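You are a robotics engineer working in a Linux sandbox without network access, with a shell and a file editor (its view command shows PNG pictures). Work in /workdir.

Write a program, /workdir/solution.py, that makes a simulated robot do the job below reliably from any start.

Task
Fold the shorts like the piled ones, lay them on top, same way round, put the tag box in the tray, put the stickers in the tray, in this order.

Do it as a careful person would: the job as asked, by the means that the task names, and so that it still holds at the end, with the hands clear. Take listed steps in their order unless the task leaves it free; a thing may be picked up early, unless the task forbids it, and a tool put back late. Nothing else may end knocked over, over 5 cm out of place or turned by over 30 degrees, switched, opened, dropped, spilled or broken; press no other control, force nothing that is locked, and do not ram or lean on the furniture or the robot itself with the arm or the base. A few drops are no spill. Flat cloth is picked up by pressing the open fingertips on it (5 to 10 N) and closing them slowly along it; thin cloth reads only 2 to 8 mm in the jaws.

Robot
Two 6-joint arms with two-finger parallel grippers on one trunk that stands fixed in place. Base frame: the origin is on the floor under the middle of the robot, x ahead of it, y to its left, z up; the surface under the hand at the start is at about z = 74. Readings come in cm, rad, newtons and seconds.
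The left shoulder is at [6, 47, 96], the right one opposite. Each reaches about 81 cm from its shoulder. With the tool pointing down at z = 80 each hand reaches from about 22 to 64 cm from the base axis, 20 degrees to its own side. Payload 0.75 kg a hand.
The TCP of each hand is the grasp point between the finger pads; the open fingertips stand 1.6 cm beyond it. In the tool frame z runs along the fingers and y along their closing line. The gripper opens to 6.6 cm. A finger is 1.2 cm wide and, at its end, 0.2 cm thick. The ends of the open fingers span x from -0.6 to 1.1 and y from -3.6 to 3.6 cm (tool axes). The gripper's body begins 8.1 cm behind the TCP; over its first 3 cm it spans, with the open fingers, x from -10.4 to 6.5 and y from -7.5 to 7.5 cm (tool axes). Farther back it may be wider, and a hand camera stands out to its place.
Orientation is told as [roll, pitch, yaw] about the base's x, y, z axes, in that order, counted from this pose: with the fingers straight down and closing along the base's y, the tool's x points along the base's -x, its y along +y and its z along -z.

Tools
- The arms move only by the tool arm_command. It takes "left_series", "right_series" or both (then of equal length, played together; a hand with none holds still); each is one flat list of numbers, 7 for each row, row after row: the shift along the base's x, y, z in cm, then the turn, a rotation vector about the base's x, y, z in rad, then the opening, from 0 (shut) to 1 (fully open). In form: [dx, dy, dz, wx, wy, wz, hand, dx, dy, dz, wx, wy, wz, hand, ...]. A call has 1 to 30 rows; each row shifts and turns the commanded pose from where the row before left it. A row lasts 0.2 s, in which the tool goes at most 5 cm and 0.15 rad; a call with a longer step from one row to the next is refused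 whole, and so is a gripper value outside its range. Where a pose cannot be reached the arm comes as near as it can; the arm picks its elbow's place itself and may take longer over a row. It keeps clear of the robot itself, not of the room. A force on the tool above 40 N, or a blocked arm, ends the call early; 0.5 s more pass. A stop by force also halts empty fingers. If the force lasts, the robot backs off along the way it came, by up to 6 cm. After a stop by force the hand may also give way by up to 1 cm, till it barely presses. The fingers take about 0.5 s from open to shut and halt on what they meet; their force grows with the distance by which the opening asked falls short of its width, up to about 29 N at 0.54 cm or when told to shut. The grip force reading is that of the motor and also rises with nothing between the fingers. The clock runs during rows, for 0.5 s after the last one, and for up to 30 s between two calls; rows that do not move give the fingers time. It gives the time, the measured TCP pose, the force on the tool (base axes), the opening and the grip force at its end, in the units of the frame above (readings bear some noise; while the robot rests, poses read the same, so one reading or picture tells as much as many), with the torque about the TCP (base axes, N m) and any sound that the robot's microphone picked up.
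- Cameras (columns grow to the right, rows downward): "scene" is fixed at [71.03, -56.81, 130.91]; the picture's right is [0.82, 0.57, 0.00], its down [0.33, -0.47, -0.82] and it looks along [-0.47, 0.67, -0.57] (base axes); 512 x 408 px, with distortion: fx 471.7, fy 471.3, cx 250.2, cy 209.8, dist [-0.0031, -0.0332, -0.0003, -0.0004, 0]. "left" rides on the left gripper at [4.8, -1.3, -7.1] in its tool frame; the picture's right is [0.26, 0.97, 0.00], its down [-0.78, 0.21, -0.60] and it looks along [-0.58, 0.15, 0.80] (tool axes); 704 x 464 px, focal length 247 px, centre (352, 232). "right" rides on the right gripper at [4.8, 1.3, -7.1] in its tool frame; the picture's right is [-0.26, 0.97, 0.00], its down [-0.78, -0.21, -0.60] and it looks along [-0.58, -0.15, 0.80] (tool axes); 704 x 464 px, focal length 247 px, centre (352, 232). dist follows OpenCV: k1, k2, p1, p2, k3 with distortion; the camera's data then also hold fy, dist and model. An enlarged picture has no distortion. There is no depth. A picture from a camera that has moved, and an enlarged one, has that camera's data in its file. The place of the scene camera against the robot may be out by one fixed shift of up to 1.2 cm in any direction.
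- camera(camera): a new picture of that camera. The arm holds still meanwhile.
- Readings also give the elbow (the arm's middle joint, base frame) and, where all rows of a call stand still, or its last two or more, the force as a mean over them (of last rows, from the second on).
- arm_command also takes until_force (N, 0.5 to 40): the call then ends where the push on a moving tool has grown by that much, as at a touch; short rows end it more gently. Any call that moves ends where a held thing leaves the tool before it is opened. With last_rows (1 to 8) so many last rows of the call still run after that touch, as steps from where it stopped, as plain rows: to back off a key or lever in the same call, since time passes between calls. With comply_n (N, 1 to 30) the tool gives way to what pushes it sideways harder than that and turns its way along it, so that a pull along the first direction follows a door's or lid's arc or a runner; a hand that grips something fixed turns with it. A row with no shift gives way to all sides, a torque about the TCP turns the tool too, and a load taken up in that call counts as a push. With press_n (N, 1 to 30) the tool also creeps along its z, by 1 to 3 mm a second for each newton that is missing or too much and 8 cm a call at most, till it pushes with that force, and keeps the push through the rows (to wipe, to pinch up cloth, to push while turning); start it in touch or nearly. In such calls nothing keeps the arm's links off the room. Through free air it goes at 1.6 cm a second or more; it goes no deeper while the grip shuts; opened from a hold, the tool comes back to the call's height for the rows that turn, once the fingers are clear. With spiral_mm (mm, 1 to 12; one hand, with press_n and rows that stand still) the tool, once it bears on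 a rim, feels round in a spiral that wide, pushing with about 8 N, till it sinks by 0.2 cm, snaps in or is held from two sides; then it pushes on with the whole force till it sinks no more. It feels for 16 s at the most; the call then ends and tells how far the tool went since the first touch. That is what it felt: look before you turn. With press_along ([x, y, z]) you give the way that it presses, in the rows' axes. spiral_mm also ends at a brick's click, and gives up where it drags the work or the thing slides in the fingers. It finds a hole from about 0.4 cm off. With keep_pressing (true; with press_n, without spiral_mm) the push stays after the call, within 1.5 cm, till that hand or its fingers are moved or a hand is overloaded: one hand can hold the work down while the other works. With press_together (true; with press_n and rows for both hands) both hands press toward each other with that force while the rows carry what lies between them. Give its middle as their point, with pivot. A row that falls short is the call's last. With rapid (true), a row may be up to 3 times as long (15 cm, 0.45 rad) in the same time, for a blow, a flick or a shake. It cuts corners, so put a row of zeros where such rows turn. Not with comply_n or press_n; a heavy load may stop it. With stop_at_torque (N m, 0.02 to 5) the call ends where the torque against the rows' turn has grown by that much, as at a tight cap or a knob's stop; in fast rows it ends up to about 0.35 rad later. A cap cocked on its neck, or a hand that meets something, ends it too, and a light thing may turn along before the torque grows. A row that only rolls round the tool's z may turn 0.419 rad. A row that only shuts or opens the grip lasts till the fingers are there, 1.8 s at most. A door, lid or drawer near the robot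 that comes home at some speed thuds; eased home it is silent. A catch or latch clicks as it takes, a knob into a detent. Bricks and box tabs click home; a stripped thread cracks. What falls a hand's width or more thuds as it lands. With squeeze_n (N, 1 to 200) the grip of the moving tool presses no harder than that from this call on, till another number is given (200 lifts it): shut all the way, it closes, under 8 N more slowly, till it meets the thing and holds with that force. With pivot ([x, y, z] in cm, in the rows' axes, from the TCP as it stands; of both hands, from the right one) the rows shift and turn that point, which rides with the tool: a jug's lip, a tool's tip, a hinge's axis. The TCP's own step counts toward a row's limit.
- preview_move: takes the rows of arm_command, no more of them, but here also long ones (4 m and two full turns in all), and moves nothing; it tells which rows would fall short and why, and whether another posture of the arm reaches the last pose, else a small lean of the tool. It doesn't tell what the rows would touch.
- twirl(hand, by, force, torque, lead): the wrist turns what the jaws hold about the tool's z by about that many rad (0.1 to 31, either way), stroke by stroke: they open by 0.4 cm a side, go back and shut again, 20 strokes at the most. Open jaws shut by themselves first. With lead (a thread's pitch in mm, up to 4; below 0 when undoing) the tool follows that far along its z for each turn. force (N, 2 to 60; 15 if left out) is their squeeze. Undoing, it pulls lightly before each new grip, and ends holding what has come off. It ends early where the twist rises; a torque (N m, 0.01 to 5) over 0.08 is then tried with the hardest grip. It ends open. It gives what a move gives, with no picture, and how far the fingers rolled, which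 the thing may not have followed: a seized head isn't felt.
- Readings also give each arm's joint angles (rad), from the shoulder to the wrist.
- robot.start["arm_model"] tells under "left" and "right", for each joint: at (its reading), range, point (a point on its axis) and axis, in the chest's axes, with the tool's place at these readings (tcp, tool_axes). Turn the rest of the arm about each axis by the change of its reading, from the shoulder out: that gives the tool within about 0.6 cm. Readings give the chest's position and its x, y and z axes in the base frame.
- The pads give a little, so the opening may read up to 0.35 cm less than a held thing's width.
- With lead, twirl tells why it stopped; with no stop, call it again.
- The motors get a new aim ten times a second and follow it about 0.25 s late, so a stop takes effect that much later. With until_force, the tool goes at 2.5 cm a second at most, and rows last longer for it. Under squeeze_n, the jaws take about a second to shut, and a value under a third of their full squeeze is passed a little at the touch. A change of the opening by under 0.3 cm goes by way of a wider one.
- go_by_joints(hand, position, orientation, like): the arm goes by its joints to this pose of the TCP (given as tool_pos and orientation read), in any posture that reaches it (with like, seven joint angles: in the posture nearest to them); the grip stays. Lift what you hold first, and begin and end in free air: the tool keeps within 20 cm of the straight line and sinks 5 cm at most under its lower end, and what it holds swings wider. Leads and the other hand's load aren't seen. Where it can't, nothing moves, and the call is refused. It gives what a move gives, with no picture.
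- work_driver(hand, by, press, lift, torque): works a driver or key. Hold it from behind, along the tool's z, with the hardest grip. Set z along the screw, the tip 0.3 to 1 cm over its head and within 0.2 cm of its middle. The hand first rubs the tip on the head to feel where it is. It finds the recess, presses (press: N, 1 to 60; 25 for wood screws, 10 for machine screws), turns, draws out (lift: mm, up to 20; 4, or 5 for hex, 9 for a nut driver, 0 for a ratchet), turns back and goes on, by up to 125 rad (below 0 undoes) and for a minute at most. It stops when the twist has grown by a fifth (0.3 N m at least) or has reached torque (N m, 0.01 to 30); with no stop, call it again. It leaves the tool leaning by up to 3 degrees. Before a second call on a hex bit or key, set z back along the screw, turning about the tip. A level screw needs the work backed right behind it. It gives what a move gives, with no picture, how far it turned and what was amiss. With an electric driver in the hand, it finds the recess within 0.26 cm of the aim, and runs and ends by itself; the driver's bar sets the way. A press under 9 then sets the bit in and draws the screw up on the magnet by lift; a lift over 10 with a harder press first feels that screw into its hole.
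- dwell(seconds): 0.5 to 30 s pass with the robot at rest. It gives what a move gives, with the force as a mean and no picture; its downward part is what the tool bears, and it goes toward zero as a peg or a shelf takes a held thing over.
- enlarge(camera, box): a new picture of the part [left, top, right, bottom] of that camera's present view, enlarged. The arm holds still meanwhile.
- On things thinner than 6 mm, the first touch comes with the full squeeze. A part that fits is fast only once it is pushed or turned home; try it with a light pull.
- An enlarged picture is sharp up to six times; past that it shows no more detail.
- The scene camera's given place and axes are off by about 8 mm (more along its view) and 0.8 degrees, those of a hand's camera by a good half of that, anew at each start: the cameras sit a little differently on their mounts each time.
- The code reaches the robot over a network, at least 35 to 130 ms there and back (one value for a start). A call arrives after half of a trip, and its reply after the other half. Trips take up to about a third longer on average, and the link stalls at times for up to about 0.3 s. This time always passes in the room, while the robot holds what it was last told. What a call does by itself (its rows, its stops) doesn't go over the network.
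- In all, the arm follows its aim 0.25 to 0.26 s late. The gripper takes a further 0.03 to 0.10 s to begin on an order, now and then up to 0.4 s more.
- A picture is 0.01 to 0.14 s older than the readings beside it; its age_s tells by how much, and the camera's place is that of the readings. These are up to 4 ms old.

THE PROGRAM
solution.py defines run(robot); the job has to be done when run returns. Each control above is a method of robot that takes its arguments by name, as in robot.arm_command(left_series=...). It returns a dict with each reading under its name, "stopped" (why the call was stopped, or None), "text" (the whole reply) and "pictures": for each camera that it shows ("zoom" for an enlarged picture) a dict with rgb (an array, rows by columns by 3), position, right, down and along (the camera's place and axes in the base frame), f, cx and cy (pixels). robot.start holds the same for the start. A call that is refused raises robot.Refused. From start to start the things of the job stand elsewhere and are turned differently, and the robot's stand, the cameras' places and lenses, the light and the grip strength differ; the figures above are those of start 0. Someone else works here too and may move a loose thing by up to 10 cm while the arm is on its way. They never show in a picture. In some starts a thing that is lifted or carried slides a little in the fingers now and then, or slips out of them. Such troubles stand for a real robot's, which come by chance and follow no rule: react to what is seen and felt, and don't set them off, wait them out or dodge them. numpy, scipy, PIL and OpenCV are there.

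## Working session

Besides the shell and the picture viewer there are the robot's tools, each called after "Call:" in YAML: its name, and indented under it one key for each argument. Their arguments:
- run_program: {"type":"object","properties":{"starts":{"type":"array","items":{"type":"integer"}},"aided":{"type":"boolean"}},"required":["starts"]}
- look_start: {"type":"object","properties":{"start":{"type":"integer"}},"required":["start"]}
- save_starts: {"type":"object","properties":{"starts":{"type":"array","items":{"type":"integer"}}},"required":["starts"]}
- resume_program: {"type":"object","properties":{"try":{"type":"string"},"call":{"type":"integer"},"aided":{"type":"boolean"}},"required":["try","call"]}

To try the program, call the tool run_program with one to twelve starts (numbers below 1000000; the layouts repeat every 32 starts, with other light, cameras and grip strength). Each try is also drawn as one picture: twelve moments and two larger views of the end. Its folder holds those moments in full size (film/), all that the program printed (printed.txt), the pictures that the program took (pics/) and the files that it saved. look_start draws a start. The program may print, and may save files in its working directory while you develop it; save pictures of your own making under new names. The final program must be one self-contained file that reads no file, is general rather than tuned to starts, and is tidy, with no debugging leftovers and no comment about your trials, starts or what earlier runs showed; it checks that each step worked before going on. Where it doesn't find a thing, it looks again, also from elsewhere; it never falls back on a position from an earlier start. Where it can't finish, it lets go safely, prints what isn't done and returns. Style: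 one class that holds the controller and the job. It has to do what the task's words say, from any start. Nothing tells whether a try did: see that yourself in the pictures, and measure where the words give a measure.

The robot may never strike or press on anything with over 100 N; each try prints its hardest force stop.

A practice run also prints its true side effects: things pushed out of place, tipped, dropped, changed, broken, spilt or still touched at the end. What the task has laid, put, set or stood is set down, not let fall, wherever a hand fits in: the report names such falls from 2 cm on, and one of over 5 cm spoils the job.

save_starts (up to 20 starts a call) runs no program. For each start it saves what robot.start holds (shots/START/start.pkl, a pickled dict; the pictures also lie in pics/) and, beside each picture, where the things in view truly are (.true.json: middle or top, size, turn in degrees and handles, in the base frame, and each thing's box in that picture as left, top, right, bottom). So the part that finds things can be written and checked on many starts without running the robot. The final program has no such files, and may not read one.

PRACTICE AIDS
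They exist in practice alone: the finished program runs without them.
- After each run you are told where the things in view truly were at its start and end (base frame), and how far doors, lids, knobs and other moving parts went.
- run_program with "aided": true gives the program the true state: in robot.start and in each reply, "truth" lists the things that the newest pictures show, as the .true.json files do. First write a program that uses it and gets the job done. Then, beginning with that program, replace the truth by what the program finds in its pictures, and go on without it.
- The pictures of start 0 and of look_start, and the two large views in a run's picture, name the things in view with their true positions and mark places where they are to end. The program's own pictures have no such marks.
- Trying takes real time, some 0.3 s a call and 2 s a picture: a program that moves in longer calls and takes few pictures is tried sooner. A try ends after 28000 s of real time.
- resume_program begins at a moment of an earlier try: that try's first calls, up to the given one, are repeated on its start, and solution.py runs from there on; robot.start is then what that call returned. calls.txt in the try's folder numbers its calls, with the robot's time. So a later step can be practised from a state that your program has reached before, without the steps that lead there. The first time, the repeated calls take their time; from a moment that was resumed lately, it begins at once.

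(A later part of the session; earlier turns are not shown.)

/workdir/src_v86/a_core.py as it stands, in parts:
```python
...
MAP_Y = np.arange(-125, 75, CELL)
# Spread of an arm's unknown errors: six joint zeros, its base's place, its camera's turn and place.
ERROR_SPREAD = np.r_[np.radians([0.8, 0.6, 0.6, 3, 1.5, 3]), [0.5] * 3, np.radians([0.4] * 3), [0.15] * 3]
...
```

Call:
run_program:
  starts: [428,429,430,431,432,433,434,435,436,437,438,439]

```text
start 428: the program ran to its end; ended at 523 s after 349 calls; force stops 0; side effects: none; picture: runs/093_start428/film.png
truly, at the start (base frame, cm): red shorts middle [48.8, -33.0, 74.3], its own corners (two of the hem, then the upper outer ends) [[25.0, -1.3, 74.6], [25.0, -64.7, 74.6], [73.0, -52.8, 74.7], [72.9, -13.5, 75.1]], the middle of its top edge [73.0, -33.0, 74.2], 100% lying open; tag box middle [37.1, 26.2, 75.4], turned 78.0 degrees; order tray top [48.0, 11.0, 74.4], turned -90.0 degrees; stickers middle [30.8, 8.0, 75.3], turned -66.0 degrees; tray middle [48.0, 11.0, 76.0], turned -90.0 degrees
truly, at the end (base frame, cm): red shorts middle [39.9, -79.8, 78.1], its own corners (two of the hem, then the upper outer ends) [[47.7, -95.7, 77.3], [50.6, -97.0, 77.0], [55.3, -85.6, 77.7], [52.8, -83.7, 79.5]], the middle of its top edge [53.7, -66.0, 77.9], 32% lying open; tag box middle [47.8, 8.3, 75.8], turned 178.0 degrees; order tray top [48.0, 11.0, 74.4], turned -90.0 degrees; stickers middle [48.0, 14.8, 75.7], turned -156.0 degrees

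start 429: the program ran to its end; ended at 540 s after 361 calls; force stops 0; side effects: none; picture: runs/093_start429/film.png
truly, at the start (base frame, cm): red shorts middle [48.8, -28.0, 74.3], its own corners (two of the hem, then the upper outer ends) [[25.0, 3.7, 74.6], [25.0, -59.7, 74.6], [73.0, -47.8, 74.7], [72.9, -8.5, 75.1]], the middle of its top edge [73.0, -28.0, 74.2], 100% lying open; tag box middle [25.2, 8.7, 75.4], turned 3.0 degrees; order tray top [48.0, 16.0, 74.4], turned -90.0 degrees; stickers middle [34.9, 13.4, 75.3], turned 163.0 degrees; tray middle [48.0, 16.0, 76.0], turned -90.0 degrees
truly, at the end (base frame, cm): red shorts middle [38.5, -77.2, 78.1], its own corners (two of the hem, then the upper outer ends) [[45.8, -94.5, 77.4], [47.5, -94.8, 77.7], [52.7, -83.6, 77.3], [51.1, -82.6, 79.4]], the middle of its top edge [52.7, -64.0, 78.1], 31% lying open; tag box middle [47.6, 13.4, 75.8], turned -2.0 degrees; order tray top [48.0, 16.0, 74.4], turned -90.0 degrees; stickers middle [47.7, 20.0, 75.7], turned 73.0 degrees

start 430: the program ran to its end; ended at 558 s after 369 calls; force stops 0; side effects: none; picture: runs/093_start430/film.png
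truly, at the start (base frame, cm): red shorts middle [48.8, -38.0, 74.3], its own corners (two of the hem, then the upper outer ends) [[25.0, -6.3, 74.6], [25.0, -69.7, 74.6], [73.0, -57.8, 74.7], [72.9, -18.5, 75.1]], the middle of its top edge [73.0, -38.0, 74.2], 100% lying open; tag box middle [33.0, 21.7, 75.4], turned 142.0 degrees; order tray top [48.0, 6.0, 74.4], turned -90.0 degrees; stickers middle [34.6, -0.9, 75.3], turned 122.0 degrees; tray middle [48.0, 6.0, 76.0], turned -90.0 degrees
truly, at the end (base frame, cm): red shorts middle [41.1, -85.5, 78.1], its own corners (two of the hem, then the upper outer ends) [[50.0, -101.5, 77.4], [52.0, -101.0, 77.6], [57.6, -88.0, 77.6], [55.1, -89.4, 79.6]], the middle of its top edge [54.1, -70.6, 79.7], 32% lying open; tag box middle [47.7, 3.1, 75.8], turned -179.0 degrees; order tray top [47.8, 6.2, 74.4], turned -90.0 degrees; stickers middle [47.4, 9.9, 75.7], turned 33.0 degrees

start 431: the program ran to its end; ended at 524 s after 363 calls; force stops 0; side effects: none; picture: runs/093_start431/film.png
truly, at the start (base frame, cm): red shorts middle [48.8, -38.0, 74.3], its own corners (two of the hem, then the upper outer ends) [[25.0, -6.3, 74.6], [25.0, -69.7, 74.6], [73.0, -57.8, 74.7], [72.9, -18.5, 75.1]], the middle of its top edge [73.0, -38.0, 74.2], 100% lying open; tag box middle [33.7, 9.7, 75.4], turned 105.0 degrees; order tray top [48.0, 6.0, 74.4], turned -90.0 degrees; stickers middle [32.0, -1.5, 75.3], turned 155.0 degrees; tray middle [48.0, 6.0, 76.0], turned -90.0 degrees
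truly, at the end (base frame, cm): red shorts middle [40.4, -84.6, 78.1], its own corners (two of the hem, then the upper outer ends) [[47.8, -101.5, 77.1], [49.1, -102.3, 78.3], [55.5, -89.6, 77.7], [53.5, -89.9, 79.9]], the middle of its top edge [54.5, -71.0, 79.0], 31% lying open; tag box middle [48.0, 3.7, 75.8], turned 179.0 degrees; order tray top [48.0, 6.0, 74.4], turned -90.0 degrees; stickers middle [47.9, 10.1, 75.7], turned 69.0 degrees

start 432: the program ran to its end; ended at 501 s after 337 calls; force stops 0; side effects: none; picture: runs/093_start432/film.png
truly, at the start (base frame, cm): red shorts middle [43.8, -33.0, 74.3], its own corners (two of the hem, then the upper outer ends) [[20.0, -1.3, 74.6], [20.0, -64.7, 74.6], [68.0, -52.8, 74.7], [67.9, -13.5, 75.1]], the middle of its top edge [68.0, -33.0, 74.2], 100% lying open; tag box middle [38.2, 24.6, 75.4], turned -177.0 degrees; order tray top [43.0, 11.0, 74.4], turned -90.0 degrees; stickers middle [23.7, 16.9, 75.3], turned 84.0 degrees; tray middle [43.0, 11.0, 76.0], turned -90.0 degrees
truly, at the end (base frame, cm): red shorts middle [35.3, -79.7, 78.1], its own corners (two of the hem, then the upper outer ends) [[41.2, -96.2, 76.3], [42.4, -96.1, 78.2], [49.9, -85.6, 77.3], [48.1, -87.7, 78.8]], the middle of its top edge [51.3, -69.0, 79.4], 31% lying open; tag box middle [42.7, 8.4, 75.8], turned 179.0 degrees; order tray top [43.0, 11.0, 74.4], turned -90.0 degrees; stickers middle [42.6, 14.7, 75.7], turned -7.0 degrees

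start 433: the program ran to its end; ended at 553 s after 370 calls; force stops 0; side effects: none; picture: runs/093_start433/film.png
truly, at the start (base frame, cm): red shorts middle [48.8, -33.0, 74.3], its own corners (two of the hem, then the upper outer ends) [[25.0, -1.3, 74.6], [25.0, -64.7, 74.6], [73.0, -52.8, 74.7], [72.9, -13.5, 75.1]], the middle of its top edge [73.0, -33.0, 74.2], 100% lying open; tag box middle [32.5, 17.0, 75.4], turned -133.0 degrees; order tray top [48.0, 11.0, 74.4], turned -90.0 degrees; stickers middle [35.4, 4.8, 75.3], turned 6.0 degrees; tray middle [48.0, 11.0, 76.0], turned -90.0 degrees
truly, at the end (base frame, cm): red shorts middle [46.1, -81.4, 78.1], its own corners (two of the hem, then the upper outer ends) [[54.4, -97.9, 77.5], [56.3, -97.5, 77.7], [62.2, -85.7, 77.6], [59.0, -86.3, 79.3]], the middle of its top edge [59.9, -67.8, 79.7], 31% lying open; tag box middle [47.9, 8.2, 75.8], turned 179.0 degrees; order tray top [48.0, 11.0, 74.4], turned -90.0 degrees; stickers middle [47.7, 14.4, 75.7], turned -83.0 degrees

start 434: the program ran to its end; ended at 518 s after 352 calls; force stops 0; side effects: none; picture: runs/093_start434/film.png
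truly, at the start (base frame, cm): red shorts middle [48.8, -28.0, 74.3], its own corners (two of the hem, then the upper outer ends) [[25.0, 3.7, 74.6], [25.0, -59.7, 74.6], [73.0, -47.8, 74.7], [72.9, -8.5, 75.1]], the middle of its top edge [73.0, -28.0, 74.2], 100% lying open; tag box middle [34.5, 8.0, 75.4], turned -19.0 degrees; order tray top [48.0, 16.0, 74.4], turned -90.0 degrees; stickers middle [44.7, 31.4, 75.3], turned -64.0 degrees; tray middle [48.0, 16.0, 76.0], turned -90.0 degrees
truly, at the end (base frame, cm): red shorts middle [38.9, -75.0, 78.1], its own corners (two of the hem, then the upper outer ends) [[46.2, -92.3, 77.4], [47.1, -92.2, 77.9], [54.3, -80.6, 77.4], [52.2, -80.8, 79.7]], the middle of its top edge [53.9, -61.7, 78.6], 31% lying open; tag box middle [47.5, 13.5, 75.8], turned 2.0 degrees; order tray top [48.0, 16.0, 74.4], turned -90.0 degrees; stickers middle [47.8, 19.3, 75.7], turned -153.0 degrees

start 435: the program ran to its end; ended at 525 s after 355 calls; force stops 0; side effects: none; picture: runs/093_start435/film.png
truly, at the start (base frame, cm): red shorts middle [53.8, -28.0, 74.3], its own corners (two of the hem, then the upper outer ends) [[30.0, 3.7, 74.6], [30.0, -59.7, 74.6], [78.0, -47.8, 74.7], [77.9, -8.5, 75.1]], the middle of its top edge [78.0, -28.0, 74.2], 100% lying open; tag box middle [41.7, 30.0, 75.4], turned 110.0 degrees; order tray top [53.0, 16.0, 74.4], turned -90.0 degrees; stickers middle [39.2, 14.9, 75.3], turned -32.0 degrees; tray middle [53.0, 16.0, 76.0], turned -90.0 degrees
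truly, at the end (base frame, cm): red shorts middle [42.7, -76.3, 78.1], its own corners (two of the hem, then the upper outer ends) [[50.5, -90.4, 78.4], [52.7, -93.2, 77.4], [57.6, -82.7, 77.9], [54.2, -82.3, 79.3]], the middle of its top edge [56.8, -64.1, 79.1], 31% lying open; tag box middle [52.6, 13.1, 75.8], turned 179.0 degrees; order tray top [53.0, 16.0, 74.4], turned -90.0 degrees; stickers middle [52.8, 19.5, 75.7], turned -122.0 degrees

start 436: the program ran to its end; ended at 567 s after 381 calls; force stops 0; side effects: none; picture: runs/093_start436/film.png
truly, at the start (base frame, cm): red shorts middle [48.8, -23.0, 74.3], its own corners (two of the hem, then the upper outer ends) [[25.0, 8.7, 74.6], [25.0, -54.7, 74.6], [73.0, -42.8, 74.7], [72.9, -3.5, 75.1]], the middle of its top edge [73.0, -23.0, 74.2], 100% lying open; tag box middle [32.9, 35.0, 75.4], turned -180.0 degrees; order tray top [48.0, 21.0, 74.4], turned -90.0 degrees; stickers middle [35.0, 15.1, 75.3], turned -150.0 degrees; tray middle [48.0, 21.0, 76.0], turned -90.0 degrees
truly, at the end (base frame, cm): red shorts middle [40.0, -69.6, 78.1], its own corners (two of the hem, then the upper outer ends) [[46.0, -86.8, 76.9], [46.9, -87.7, 78.0], [55.0, -76.2, 77.4], [53.4, -75.6, 79.4]], the middle of its top edge [55.5, -56.7, 78.2], 31% lying open; tag box middle [47.9, 18.1, 75.8], turned 180.0 degrees; order tray top [48.0, 21.0, 74.4], turned -90.0 degrees; stickers middle [47.9, 24.7, 75.7], turned 124.0 degrees; tray middle [48.0, 21.0, 76.0], turned -90.0 degrees

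start 437: the program ran to its end; ended at 521 s after 342 calls; force stops 0; side effects: none; picture: runs/093_start437/film.png
truly, at the start (base frame, cm): red shorts middle [48.8, -18.0, 74.3], its own corners (two of the hem, then the upper outer ends) [[25.0, 13.7, 74.6], [25.0, -49.7, 74.6], [73.0, -37.8, 74.7], [72.9, 1.5, 75.1]], the middle of its top edge [73.0, -18.0, 74.2], 100% lying open; tag box middle [28.6, 39.3, 75.4], turned -65.0 degrees; order tray top [48.0, 26.0, 74.4], turned -90.0 degrees; stickers middle [26.4, 25.8, 75.3], turned -14.0 degrees; tray middle [48.0, 26.0, 76.0], turned -90.0 degrees
truly, at the end (base frame, cm): red shorts middle [42.2, -65.5, 78.1], its own corners (two of the hem, then the upper outer ends) [[47.8, -81.0, 78.1], [51.6, -82.1, 78.5], [58.6, -69.6, 77.5], [56.4, -70.2, 78.8]], the middle of its top edge [56.6, -50.7, 78.3], 31% lying open; tag box middle [47.8, 23.4, 75.8], turned 0.0 degrees; order tray top [48.0, 26.0, 74.4], turned -90.0 degrees; stickers middle [47.9, 29.6, 75.7], turned -105.0 degrees; tray middle [48.0, 26.0, 76.0], turned -90.0 degrees; folded red shorts middle [43.3, -67.3, 76.4], turned -84.0 degrees

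start 438: the program ran to its end; ended at 499 s after 343 calls; force stops 0; side effects: none; picture: runs/093_start438/film.png
truly, at the start (base frame, cm): red shorts middle [43.8, -33.0, 74.3], its own corners (two of the hem, then the upper outer ends) [[20.0, -1.3, 74.6], [20.0, -64.7, 74.6], [68.0, -52.8, 74.7], [67.9, -13.5, 75.1]], the middle of its top edge [68.0, -33.0, 74.2], 100% lying open; tag box middle [27.6, 18.5, 75.4], turned -67.0 degrees; order tray top [43.0, 11.0, 74.4], turned -90.0 degrees; stickers middle [28.9, 4.6, 75.3], turned 87.0 degrees; tray middle [43.0, 11.0, 76.0], turned -90.0 degrees
truly, at the end (base frame, cm): red shorts middle [38.2, -79.3, 78.1], its own corners (two of the hem, then the upper outer ends) [[44.8, -97.8, 76.5], [45.9, -95.6, 78.6], [52.6, -85.0, 77.5], [50.5, -87.1, 78.6]], the middle of its top edge [53.3, -68.3, 79.4], 31% lying open; tag box middle [42.9, 8.4, 75.8], turned 0.0 degrees; order tray top [43.0, 11.0, 74.4], turned -90.0 degrees; stickers middle [43.2, 15.0, 75.7], turned -4.0 degrees

start 439: the program ran to its end; ended at 511 s after 354 calls; force stops 0; side effects: none; picture: runs/093_start439/film.png
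truly, at the start (base frame, cm): red shorts middle [53.8, -18.0, 74.3], its own corners (two of the hem, then the upper outer ends) [[30.0, 13.7, 74.6], [30.0, -49.7, 74.6], [78.0, -37.8, 74.7], [77.9, 1.5, 75.1]], the middle of its top edge [78.0, -18.0, 74.2], 100% lying open; tag box middle [37.6, 37.5, 75.4], turned -171.0 degrees; order tray top [53.0, 26.0, 74.4], turned -90.0 degrees; stickers middle [35.3, 24.2, 75.3], turned 133.0 degrees; tray middle [53.0, 26.0, 76.0], turned -90.0 degrees
truly, at the end (base frame, cm): red shorts middle [46.3, -65.4, 78.1], its own corners (two of the hem, then the upper outer ends) [[56.0, -82.6, 77.6], [56.2, -80.3, 78.7], [61.1, -69.4, 77.6], [58.7, -72.5, 79.2]], the middle of its top edge [59.9, -54.3, 79.7], 30% lying open; tag box middle [53.5, 23.4, 75.8], turned 177.0 degrees; order tray top [53.0, 26.1, 74.4], turned -91.0 degrees; stickers middle [52.9, 29.9, 75.7], turned 42.0 degrees; tray middle [53.0, 26.1, 76.0], turned -91.0 degrees
```

```bash
cd /workdir && python3 - <<'EOF'
s=open('ends.py').read().rstrip().rstrip('}')
s+=''''093_start428':"47.7 -95.7 50.6 -97.0 55.3 -85.6 52.8 -83.7 53.7 -66.0",
'093_start429':"45.8 -94.5 47.5 -94.8 52.7 -83.6 51.1 -82.6 52.7 -64.0",
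'093_start430':"50.0 -101.5 52.0 -101.0 57.6 -88.0 55.1 -89.4 54.1 -70.6",
'093_start431':"47.8 -101.5 49.1 -102.3 55.5 -89.6 53.5 -89.9 54.5 -71.0",
'093_start432':"41.2 -96.2 42.4 -96.1 49.9 -85.6 48.1 -87.7 51.3 -69.0",
'093_start433':"54.4 -97.9 56.3 -97.5 62.2 -85.7 59.0 -86.3 59.9 -67.8",
'093_start434':"46.2 -92.3 47.1 -92.2 54.3 -80.6 52.2 -80.8 53.9 -61.7",
'093_start435':"50.5 -90.4 52.7 -93.2 57.6 -82.7 54.2 -82.3 56.8 -64.1",
'093_start436':"46.0 -86.8 46.9 -87.7 55.0 -76.2 53.4 -75.6 55.5 -56.7",
'093_start437':"47.8 -81.0 51.6 -82.1 58.6 -69.6 56.4 -70.2 56.6 -50.7",
'093_start438':"44.8 -97.8 45.9 -95.6 52.6 -85.0 50.5 -87.1 53.3 -68.3",
'093_start439':"56.0 -82.6 56.2 -80.3 61.1 -69.4 58.7 -72.5 59.9 -54.3",
}
'''
open('ends.py','w').write(s)
EOF
timeout 150 python3 una.py 093; cmp solution.py final_093.py && cmp solution.py runs/093_start439/solution.py && echo same; grep -n "open(\|print(\|pickle\|truth" solution.py; cat runs/093_*/printed.txt
```

```text
093_start428 seen overhang far/left/near/right [0.1 0.3 0.6 0.1] true far/left/right [-0.2 -0.6 -0.5]
093_start429 seen overhang far/left/near/right [ 0.9  0.4 -0.4  0.5] true far/left/right [ 0.5 -0.5 -0.5]
093_start430 seen overhang far/left/near/right [0.7 0.1 1.1 0.4] true far/left/right [ 0.8 -0.8 -0.9]
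093_start431 seen overhang far/left/near/right [-1.   1.4  1.5  0.2] true far/left/right [-0.9  1.1 -1.3]
093_start432 seen overhang far/left/near/right [ 1.   0.7 -0.4 -0.3] true far/left/right [ 0.7 -0.9 -2.7]
093_start433 seen overhang far/left/near/right [0.4 0.1 0.8 0. ] true far/left/right [ 0.5 -0.7 -1.2]
093_start434 seen overhang far/left/near/right [ 1.   0.  -0.5  0.2] true far/left/right [ 0.9 -0.3 -0.8]
093_start435 seen overhang far/left/near/right [-0.2 -0.3  1.5  0.6] true far/left/right [-1.1 -2.4 -0.5]
093_start436 seen overhang far/left/near/right [ 0.9  0.1 -0.2  0.8] true far/left/right [ 0.6 -0.3 -0.3]
093_start437 seen overhang far/left/near/right [ 1.3 -0.1  0.7  1.3] true far/left/right [ 1.2 -1.  -0.2]
093_start438 seen overhang far/left/near/right [ 0.7  0.2 -0.2  0.4] true far/left/right [ 0.1 -1.4 -0.4]
093_start439 seen overhang far/left/near/right [-0.7  0.4  0.6 -0.8] true far/left/right [-0.6 -1.8 -1.6]
same
1130:            print(f"Stopped: {trouble}. Not done: {', '.join(name for name, _ in steps)}.")
```

View /workdir/view/t.png

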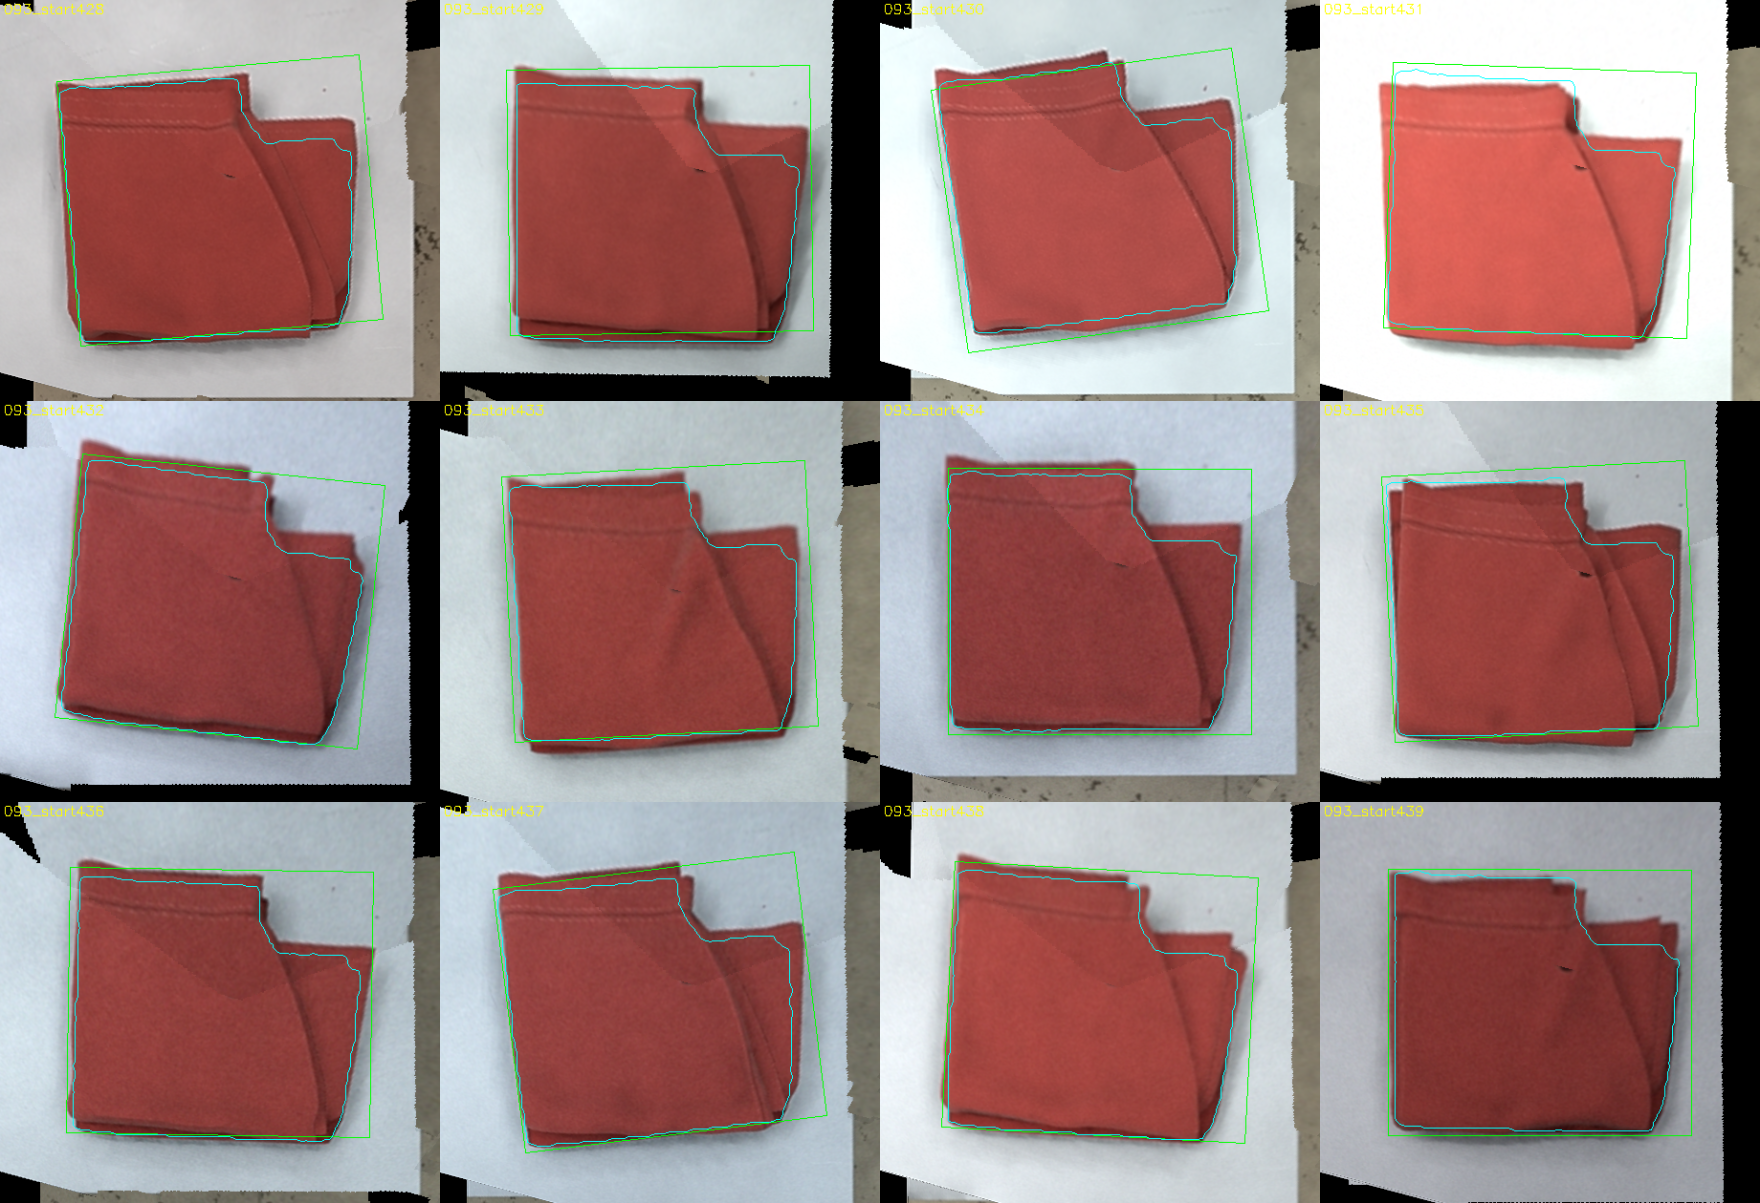

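```bash
cd /workdir && python3 - <<'EOF'
import glob
for d in sorted(glob.glob('runs/093_*')):
    F=sorted(glob.glob(d+'/pics/*.png'));last=max(i for i,f in enumerate(F) if 'right' in f)
    L=open(d+'/calls.txt').read().split('\n')
    picks=[a.split()[1] for a,b in zip(L[1:],L) if 'preview' in a and 'preview' not in b]
    print(d[-3:],'tray pictures',len(F)-last-1,'picks at',picks)
EOF
```

```text
428 tray pictures 16 picks at ['459.4', '496.9']
429 tray pictures 18 picks at ['471.2', '510.9']
430 tray pictures 16 picks at ['485.8', '527.8']
431 tray pictures 16 picks at ['456.3', '495.3']
432 tray pictures 16 picks at ['432.1', '471.8']
433 tray pictures 16 picks at ['483.5', '523.6']
434 tray pictures 16 picks at ['453.7', '490.3']
435 tray pictures 16 picks at ['460.8', '497.7']
436 tray pictures 23 picks at ['475.8', '514.1', '539.1']
437 tray pictures 16 picks at ['455.3', '494.1']
438 tray pictures 16 picks at ['435.2', '472.9']
439 tray pictures 23 picks at ['413.8', '449.6', '486.3']
```

```bash
cd /workdir && for k in 436 439; do tail -92 runs/093_start$k/calls.txt | sed 's/ s arm_command/a/;s/ s camera/C/;s/^[0-9]* //' | tr '\n' ';'; echo; echo; done; python3 - <<'EOF'
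import glob,cv2,numpy as np
ims=[]
for k,I in ((436,(6,7,13,14,20,21,22,22)),(439,(5,6,8,10,13,14,21,22))):
    F=sorted(glob.glob(f'runs/093_start{k}/pics/*.png'));last=max(i for i,f in enumerate(F) if 'right' in f);F=F[last+1:]
    for i in I:
        im=cv2.resize(cv2.imread(F[i]),(440,290));cv2.putText(im,f'{k} #{i}',(5,20),0,0.6,(0,0,255),2);ims.append(im)
cv2.imwrite('view/l.png',np.vstack([np.hstack(ims[i:i+4]) for i in range(0,len(ims),4)]))
EOF
```

```text
444.4C;447.3a;447.4C;448.6a;448.8C;451.1a;455.7a;455.8C;457.0a;457.2C;460.1a;460.2C;461.4a;461.6C;464.5a;464.6C;465.9a;466.0C;475.1a;475.2C;475.8 s preview_move;477.2a;478.2a;479.0a;480.2a;483.0a;484.4a;485.2a;488.3a;489.1a;490.5a;491.3a;493.9a;495.6a;496.8a;498.6a;498.7C;501.0a;501.1C;502.4a;502.5C;505.4a;505.5C;506.8a;506.9C;509.8a;509.9C;511.2a;511.3C;513.8a;513.9C;514.1 s preview_move;515.6a;516.8a;519.2a;521.3a;522.8a;524.6a;526.1a;526.2C;527.4a;527.5C;530.5a;530.6C;531.9a;532.0C;535.0a;535.1C;536.3a;536.4C;538.7a;538.9C;539.1 s preview_move;540.5a;541.3a;542.5a;544.9a;546.4a;547.3a;550.7a;551.5a;552.3a;553.1a;554.5a;555.4a;558.0a;559.6a;560.8a;562.6a;562.8C;566.5a;567.3a;

388.3a;388.3C;390.4a;394.8a;394.9C;396.1a;396.1C;398.9a;399.0C;400.2a;400.3C;403.2a;403.2C;404.4a;404.5C;413.1a;413.2C;413.8 s preview_move;415.1a;415.9a;416.6a;417.8a;418.6a;421.4a;422.9a;423.6a;426.2a;427.7a;429.4a;430.9a;431.0C;432.0a;432.0C;434.9a;435.0C;436.1a;436.2C;439.0a;439.1C;440.3a;440.4C;448.9a;449.0C;449.6 s preview_move;451.0a;451.8a;452.5a;453.7a;456.5a;457.9a;458.6a;459.4a;461.4a;462.1a;462.9a;464.2a;466.8a;468.4a;469.6a;471.3a;471.4C;474.0a;474.1C;475.3a;475.3C;478.3a;478.3C;479.5a;479.6C;482.5a;482.5C;483.7a;483.8C;486.1a;486.1C;486.3 s preview_move;487.7a;488.8a;491.2a;492.6a;493.3a;496.7a;497.5a;498.9a;499.6a;502.2a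;503.8a;505.0a;506.7a;506.8C;510.4a;511.2a;
```

View /workdir/view/l.png

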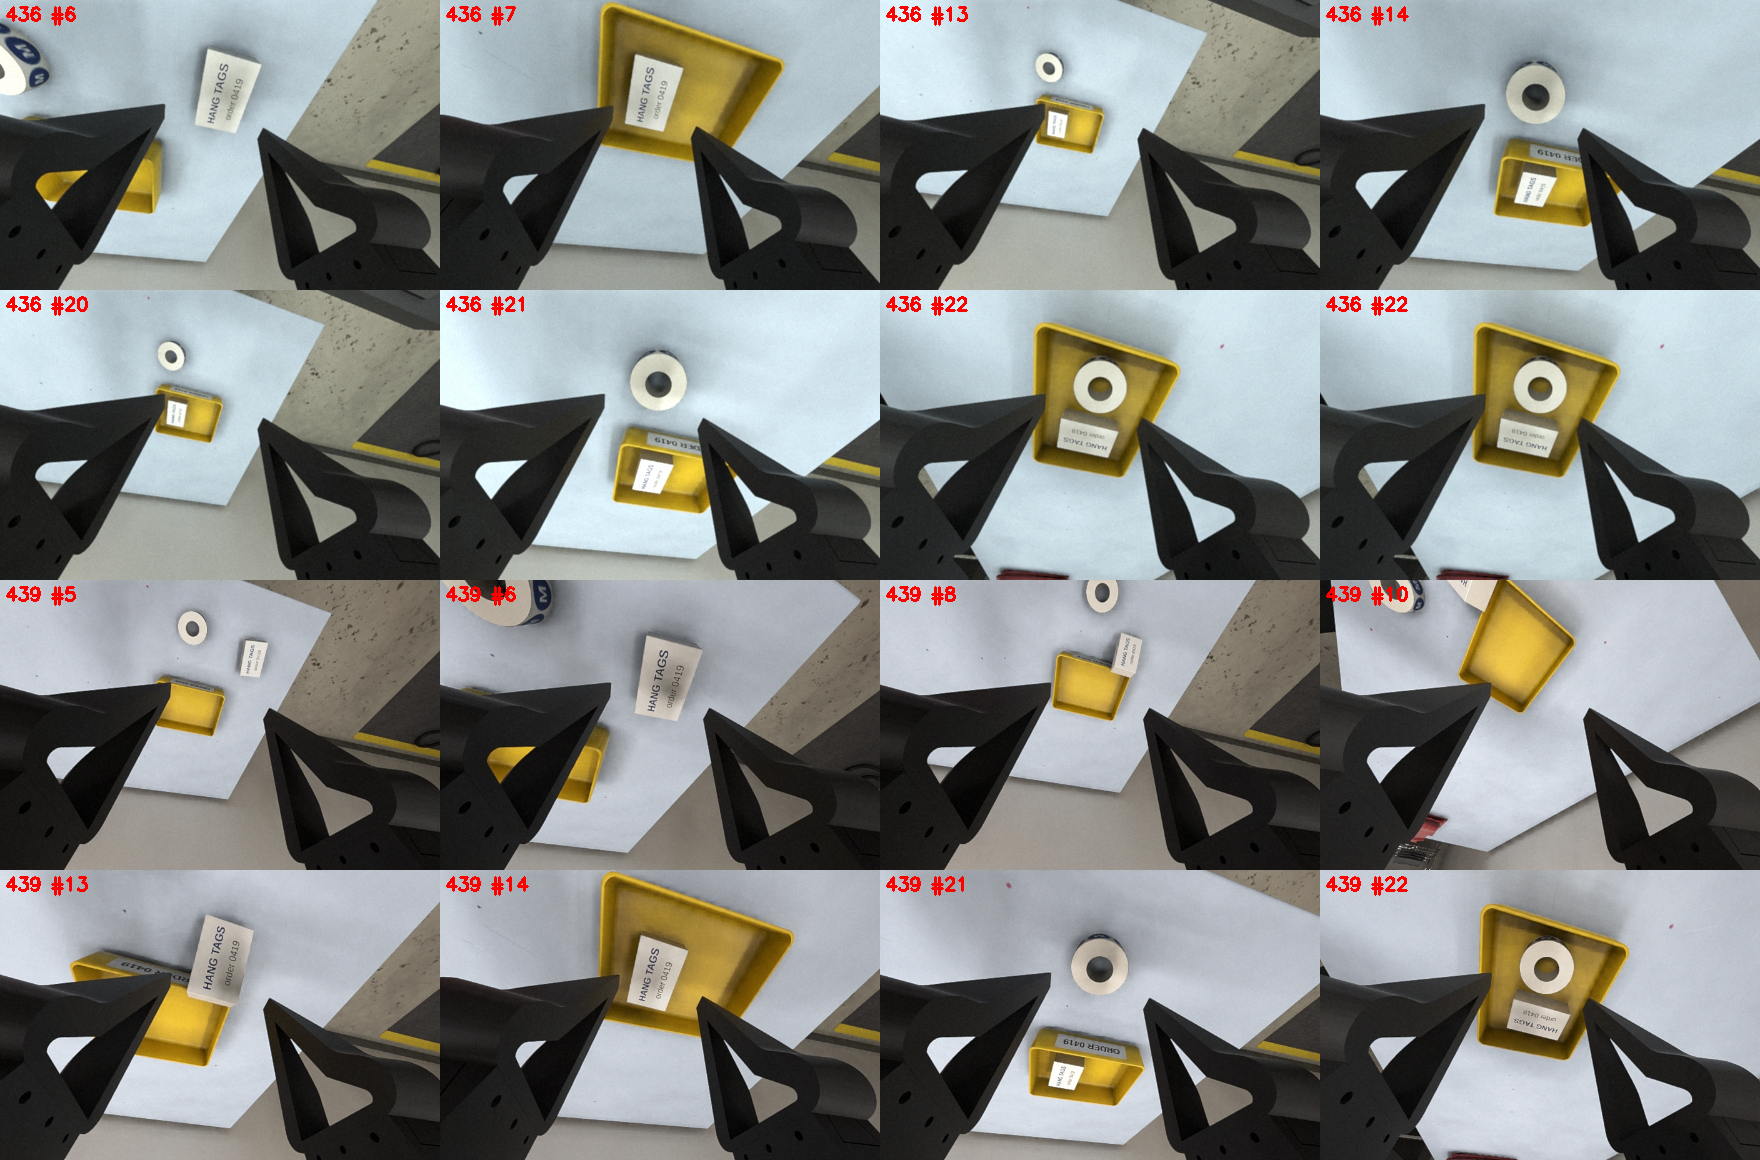

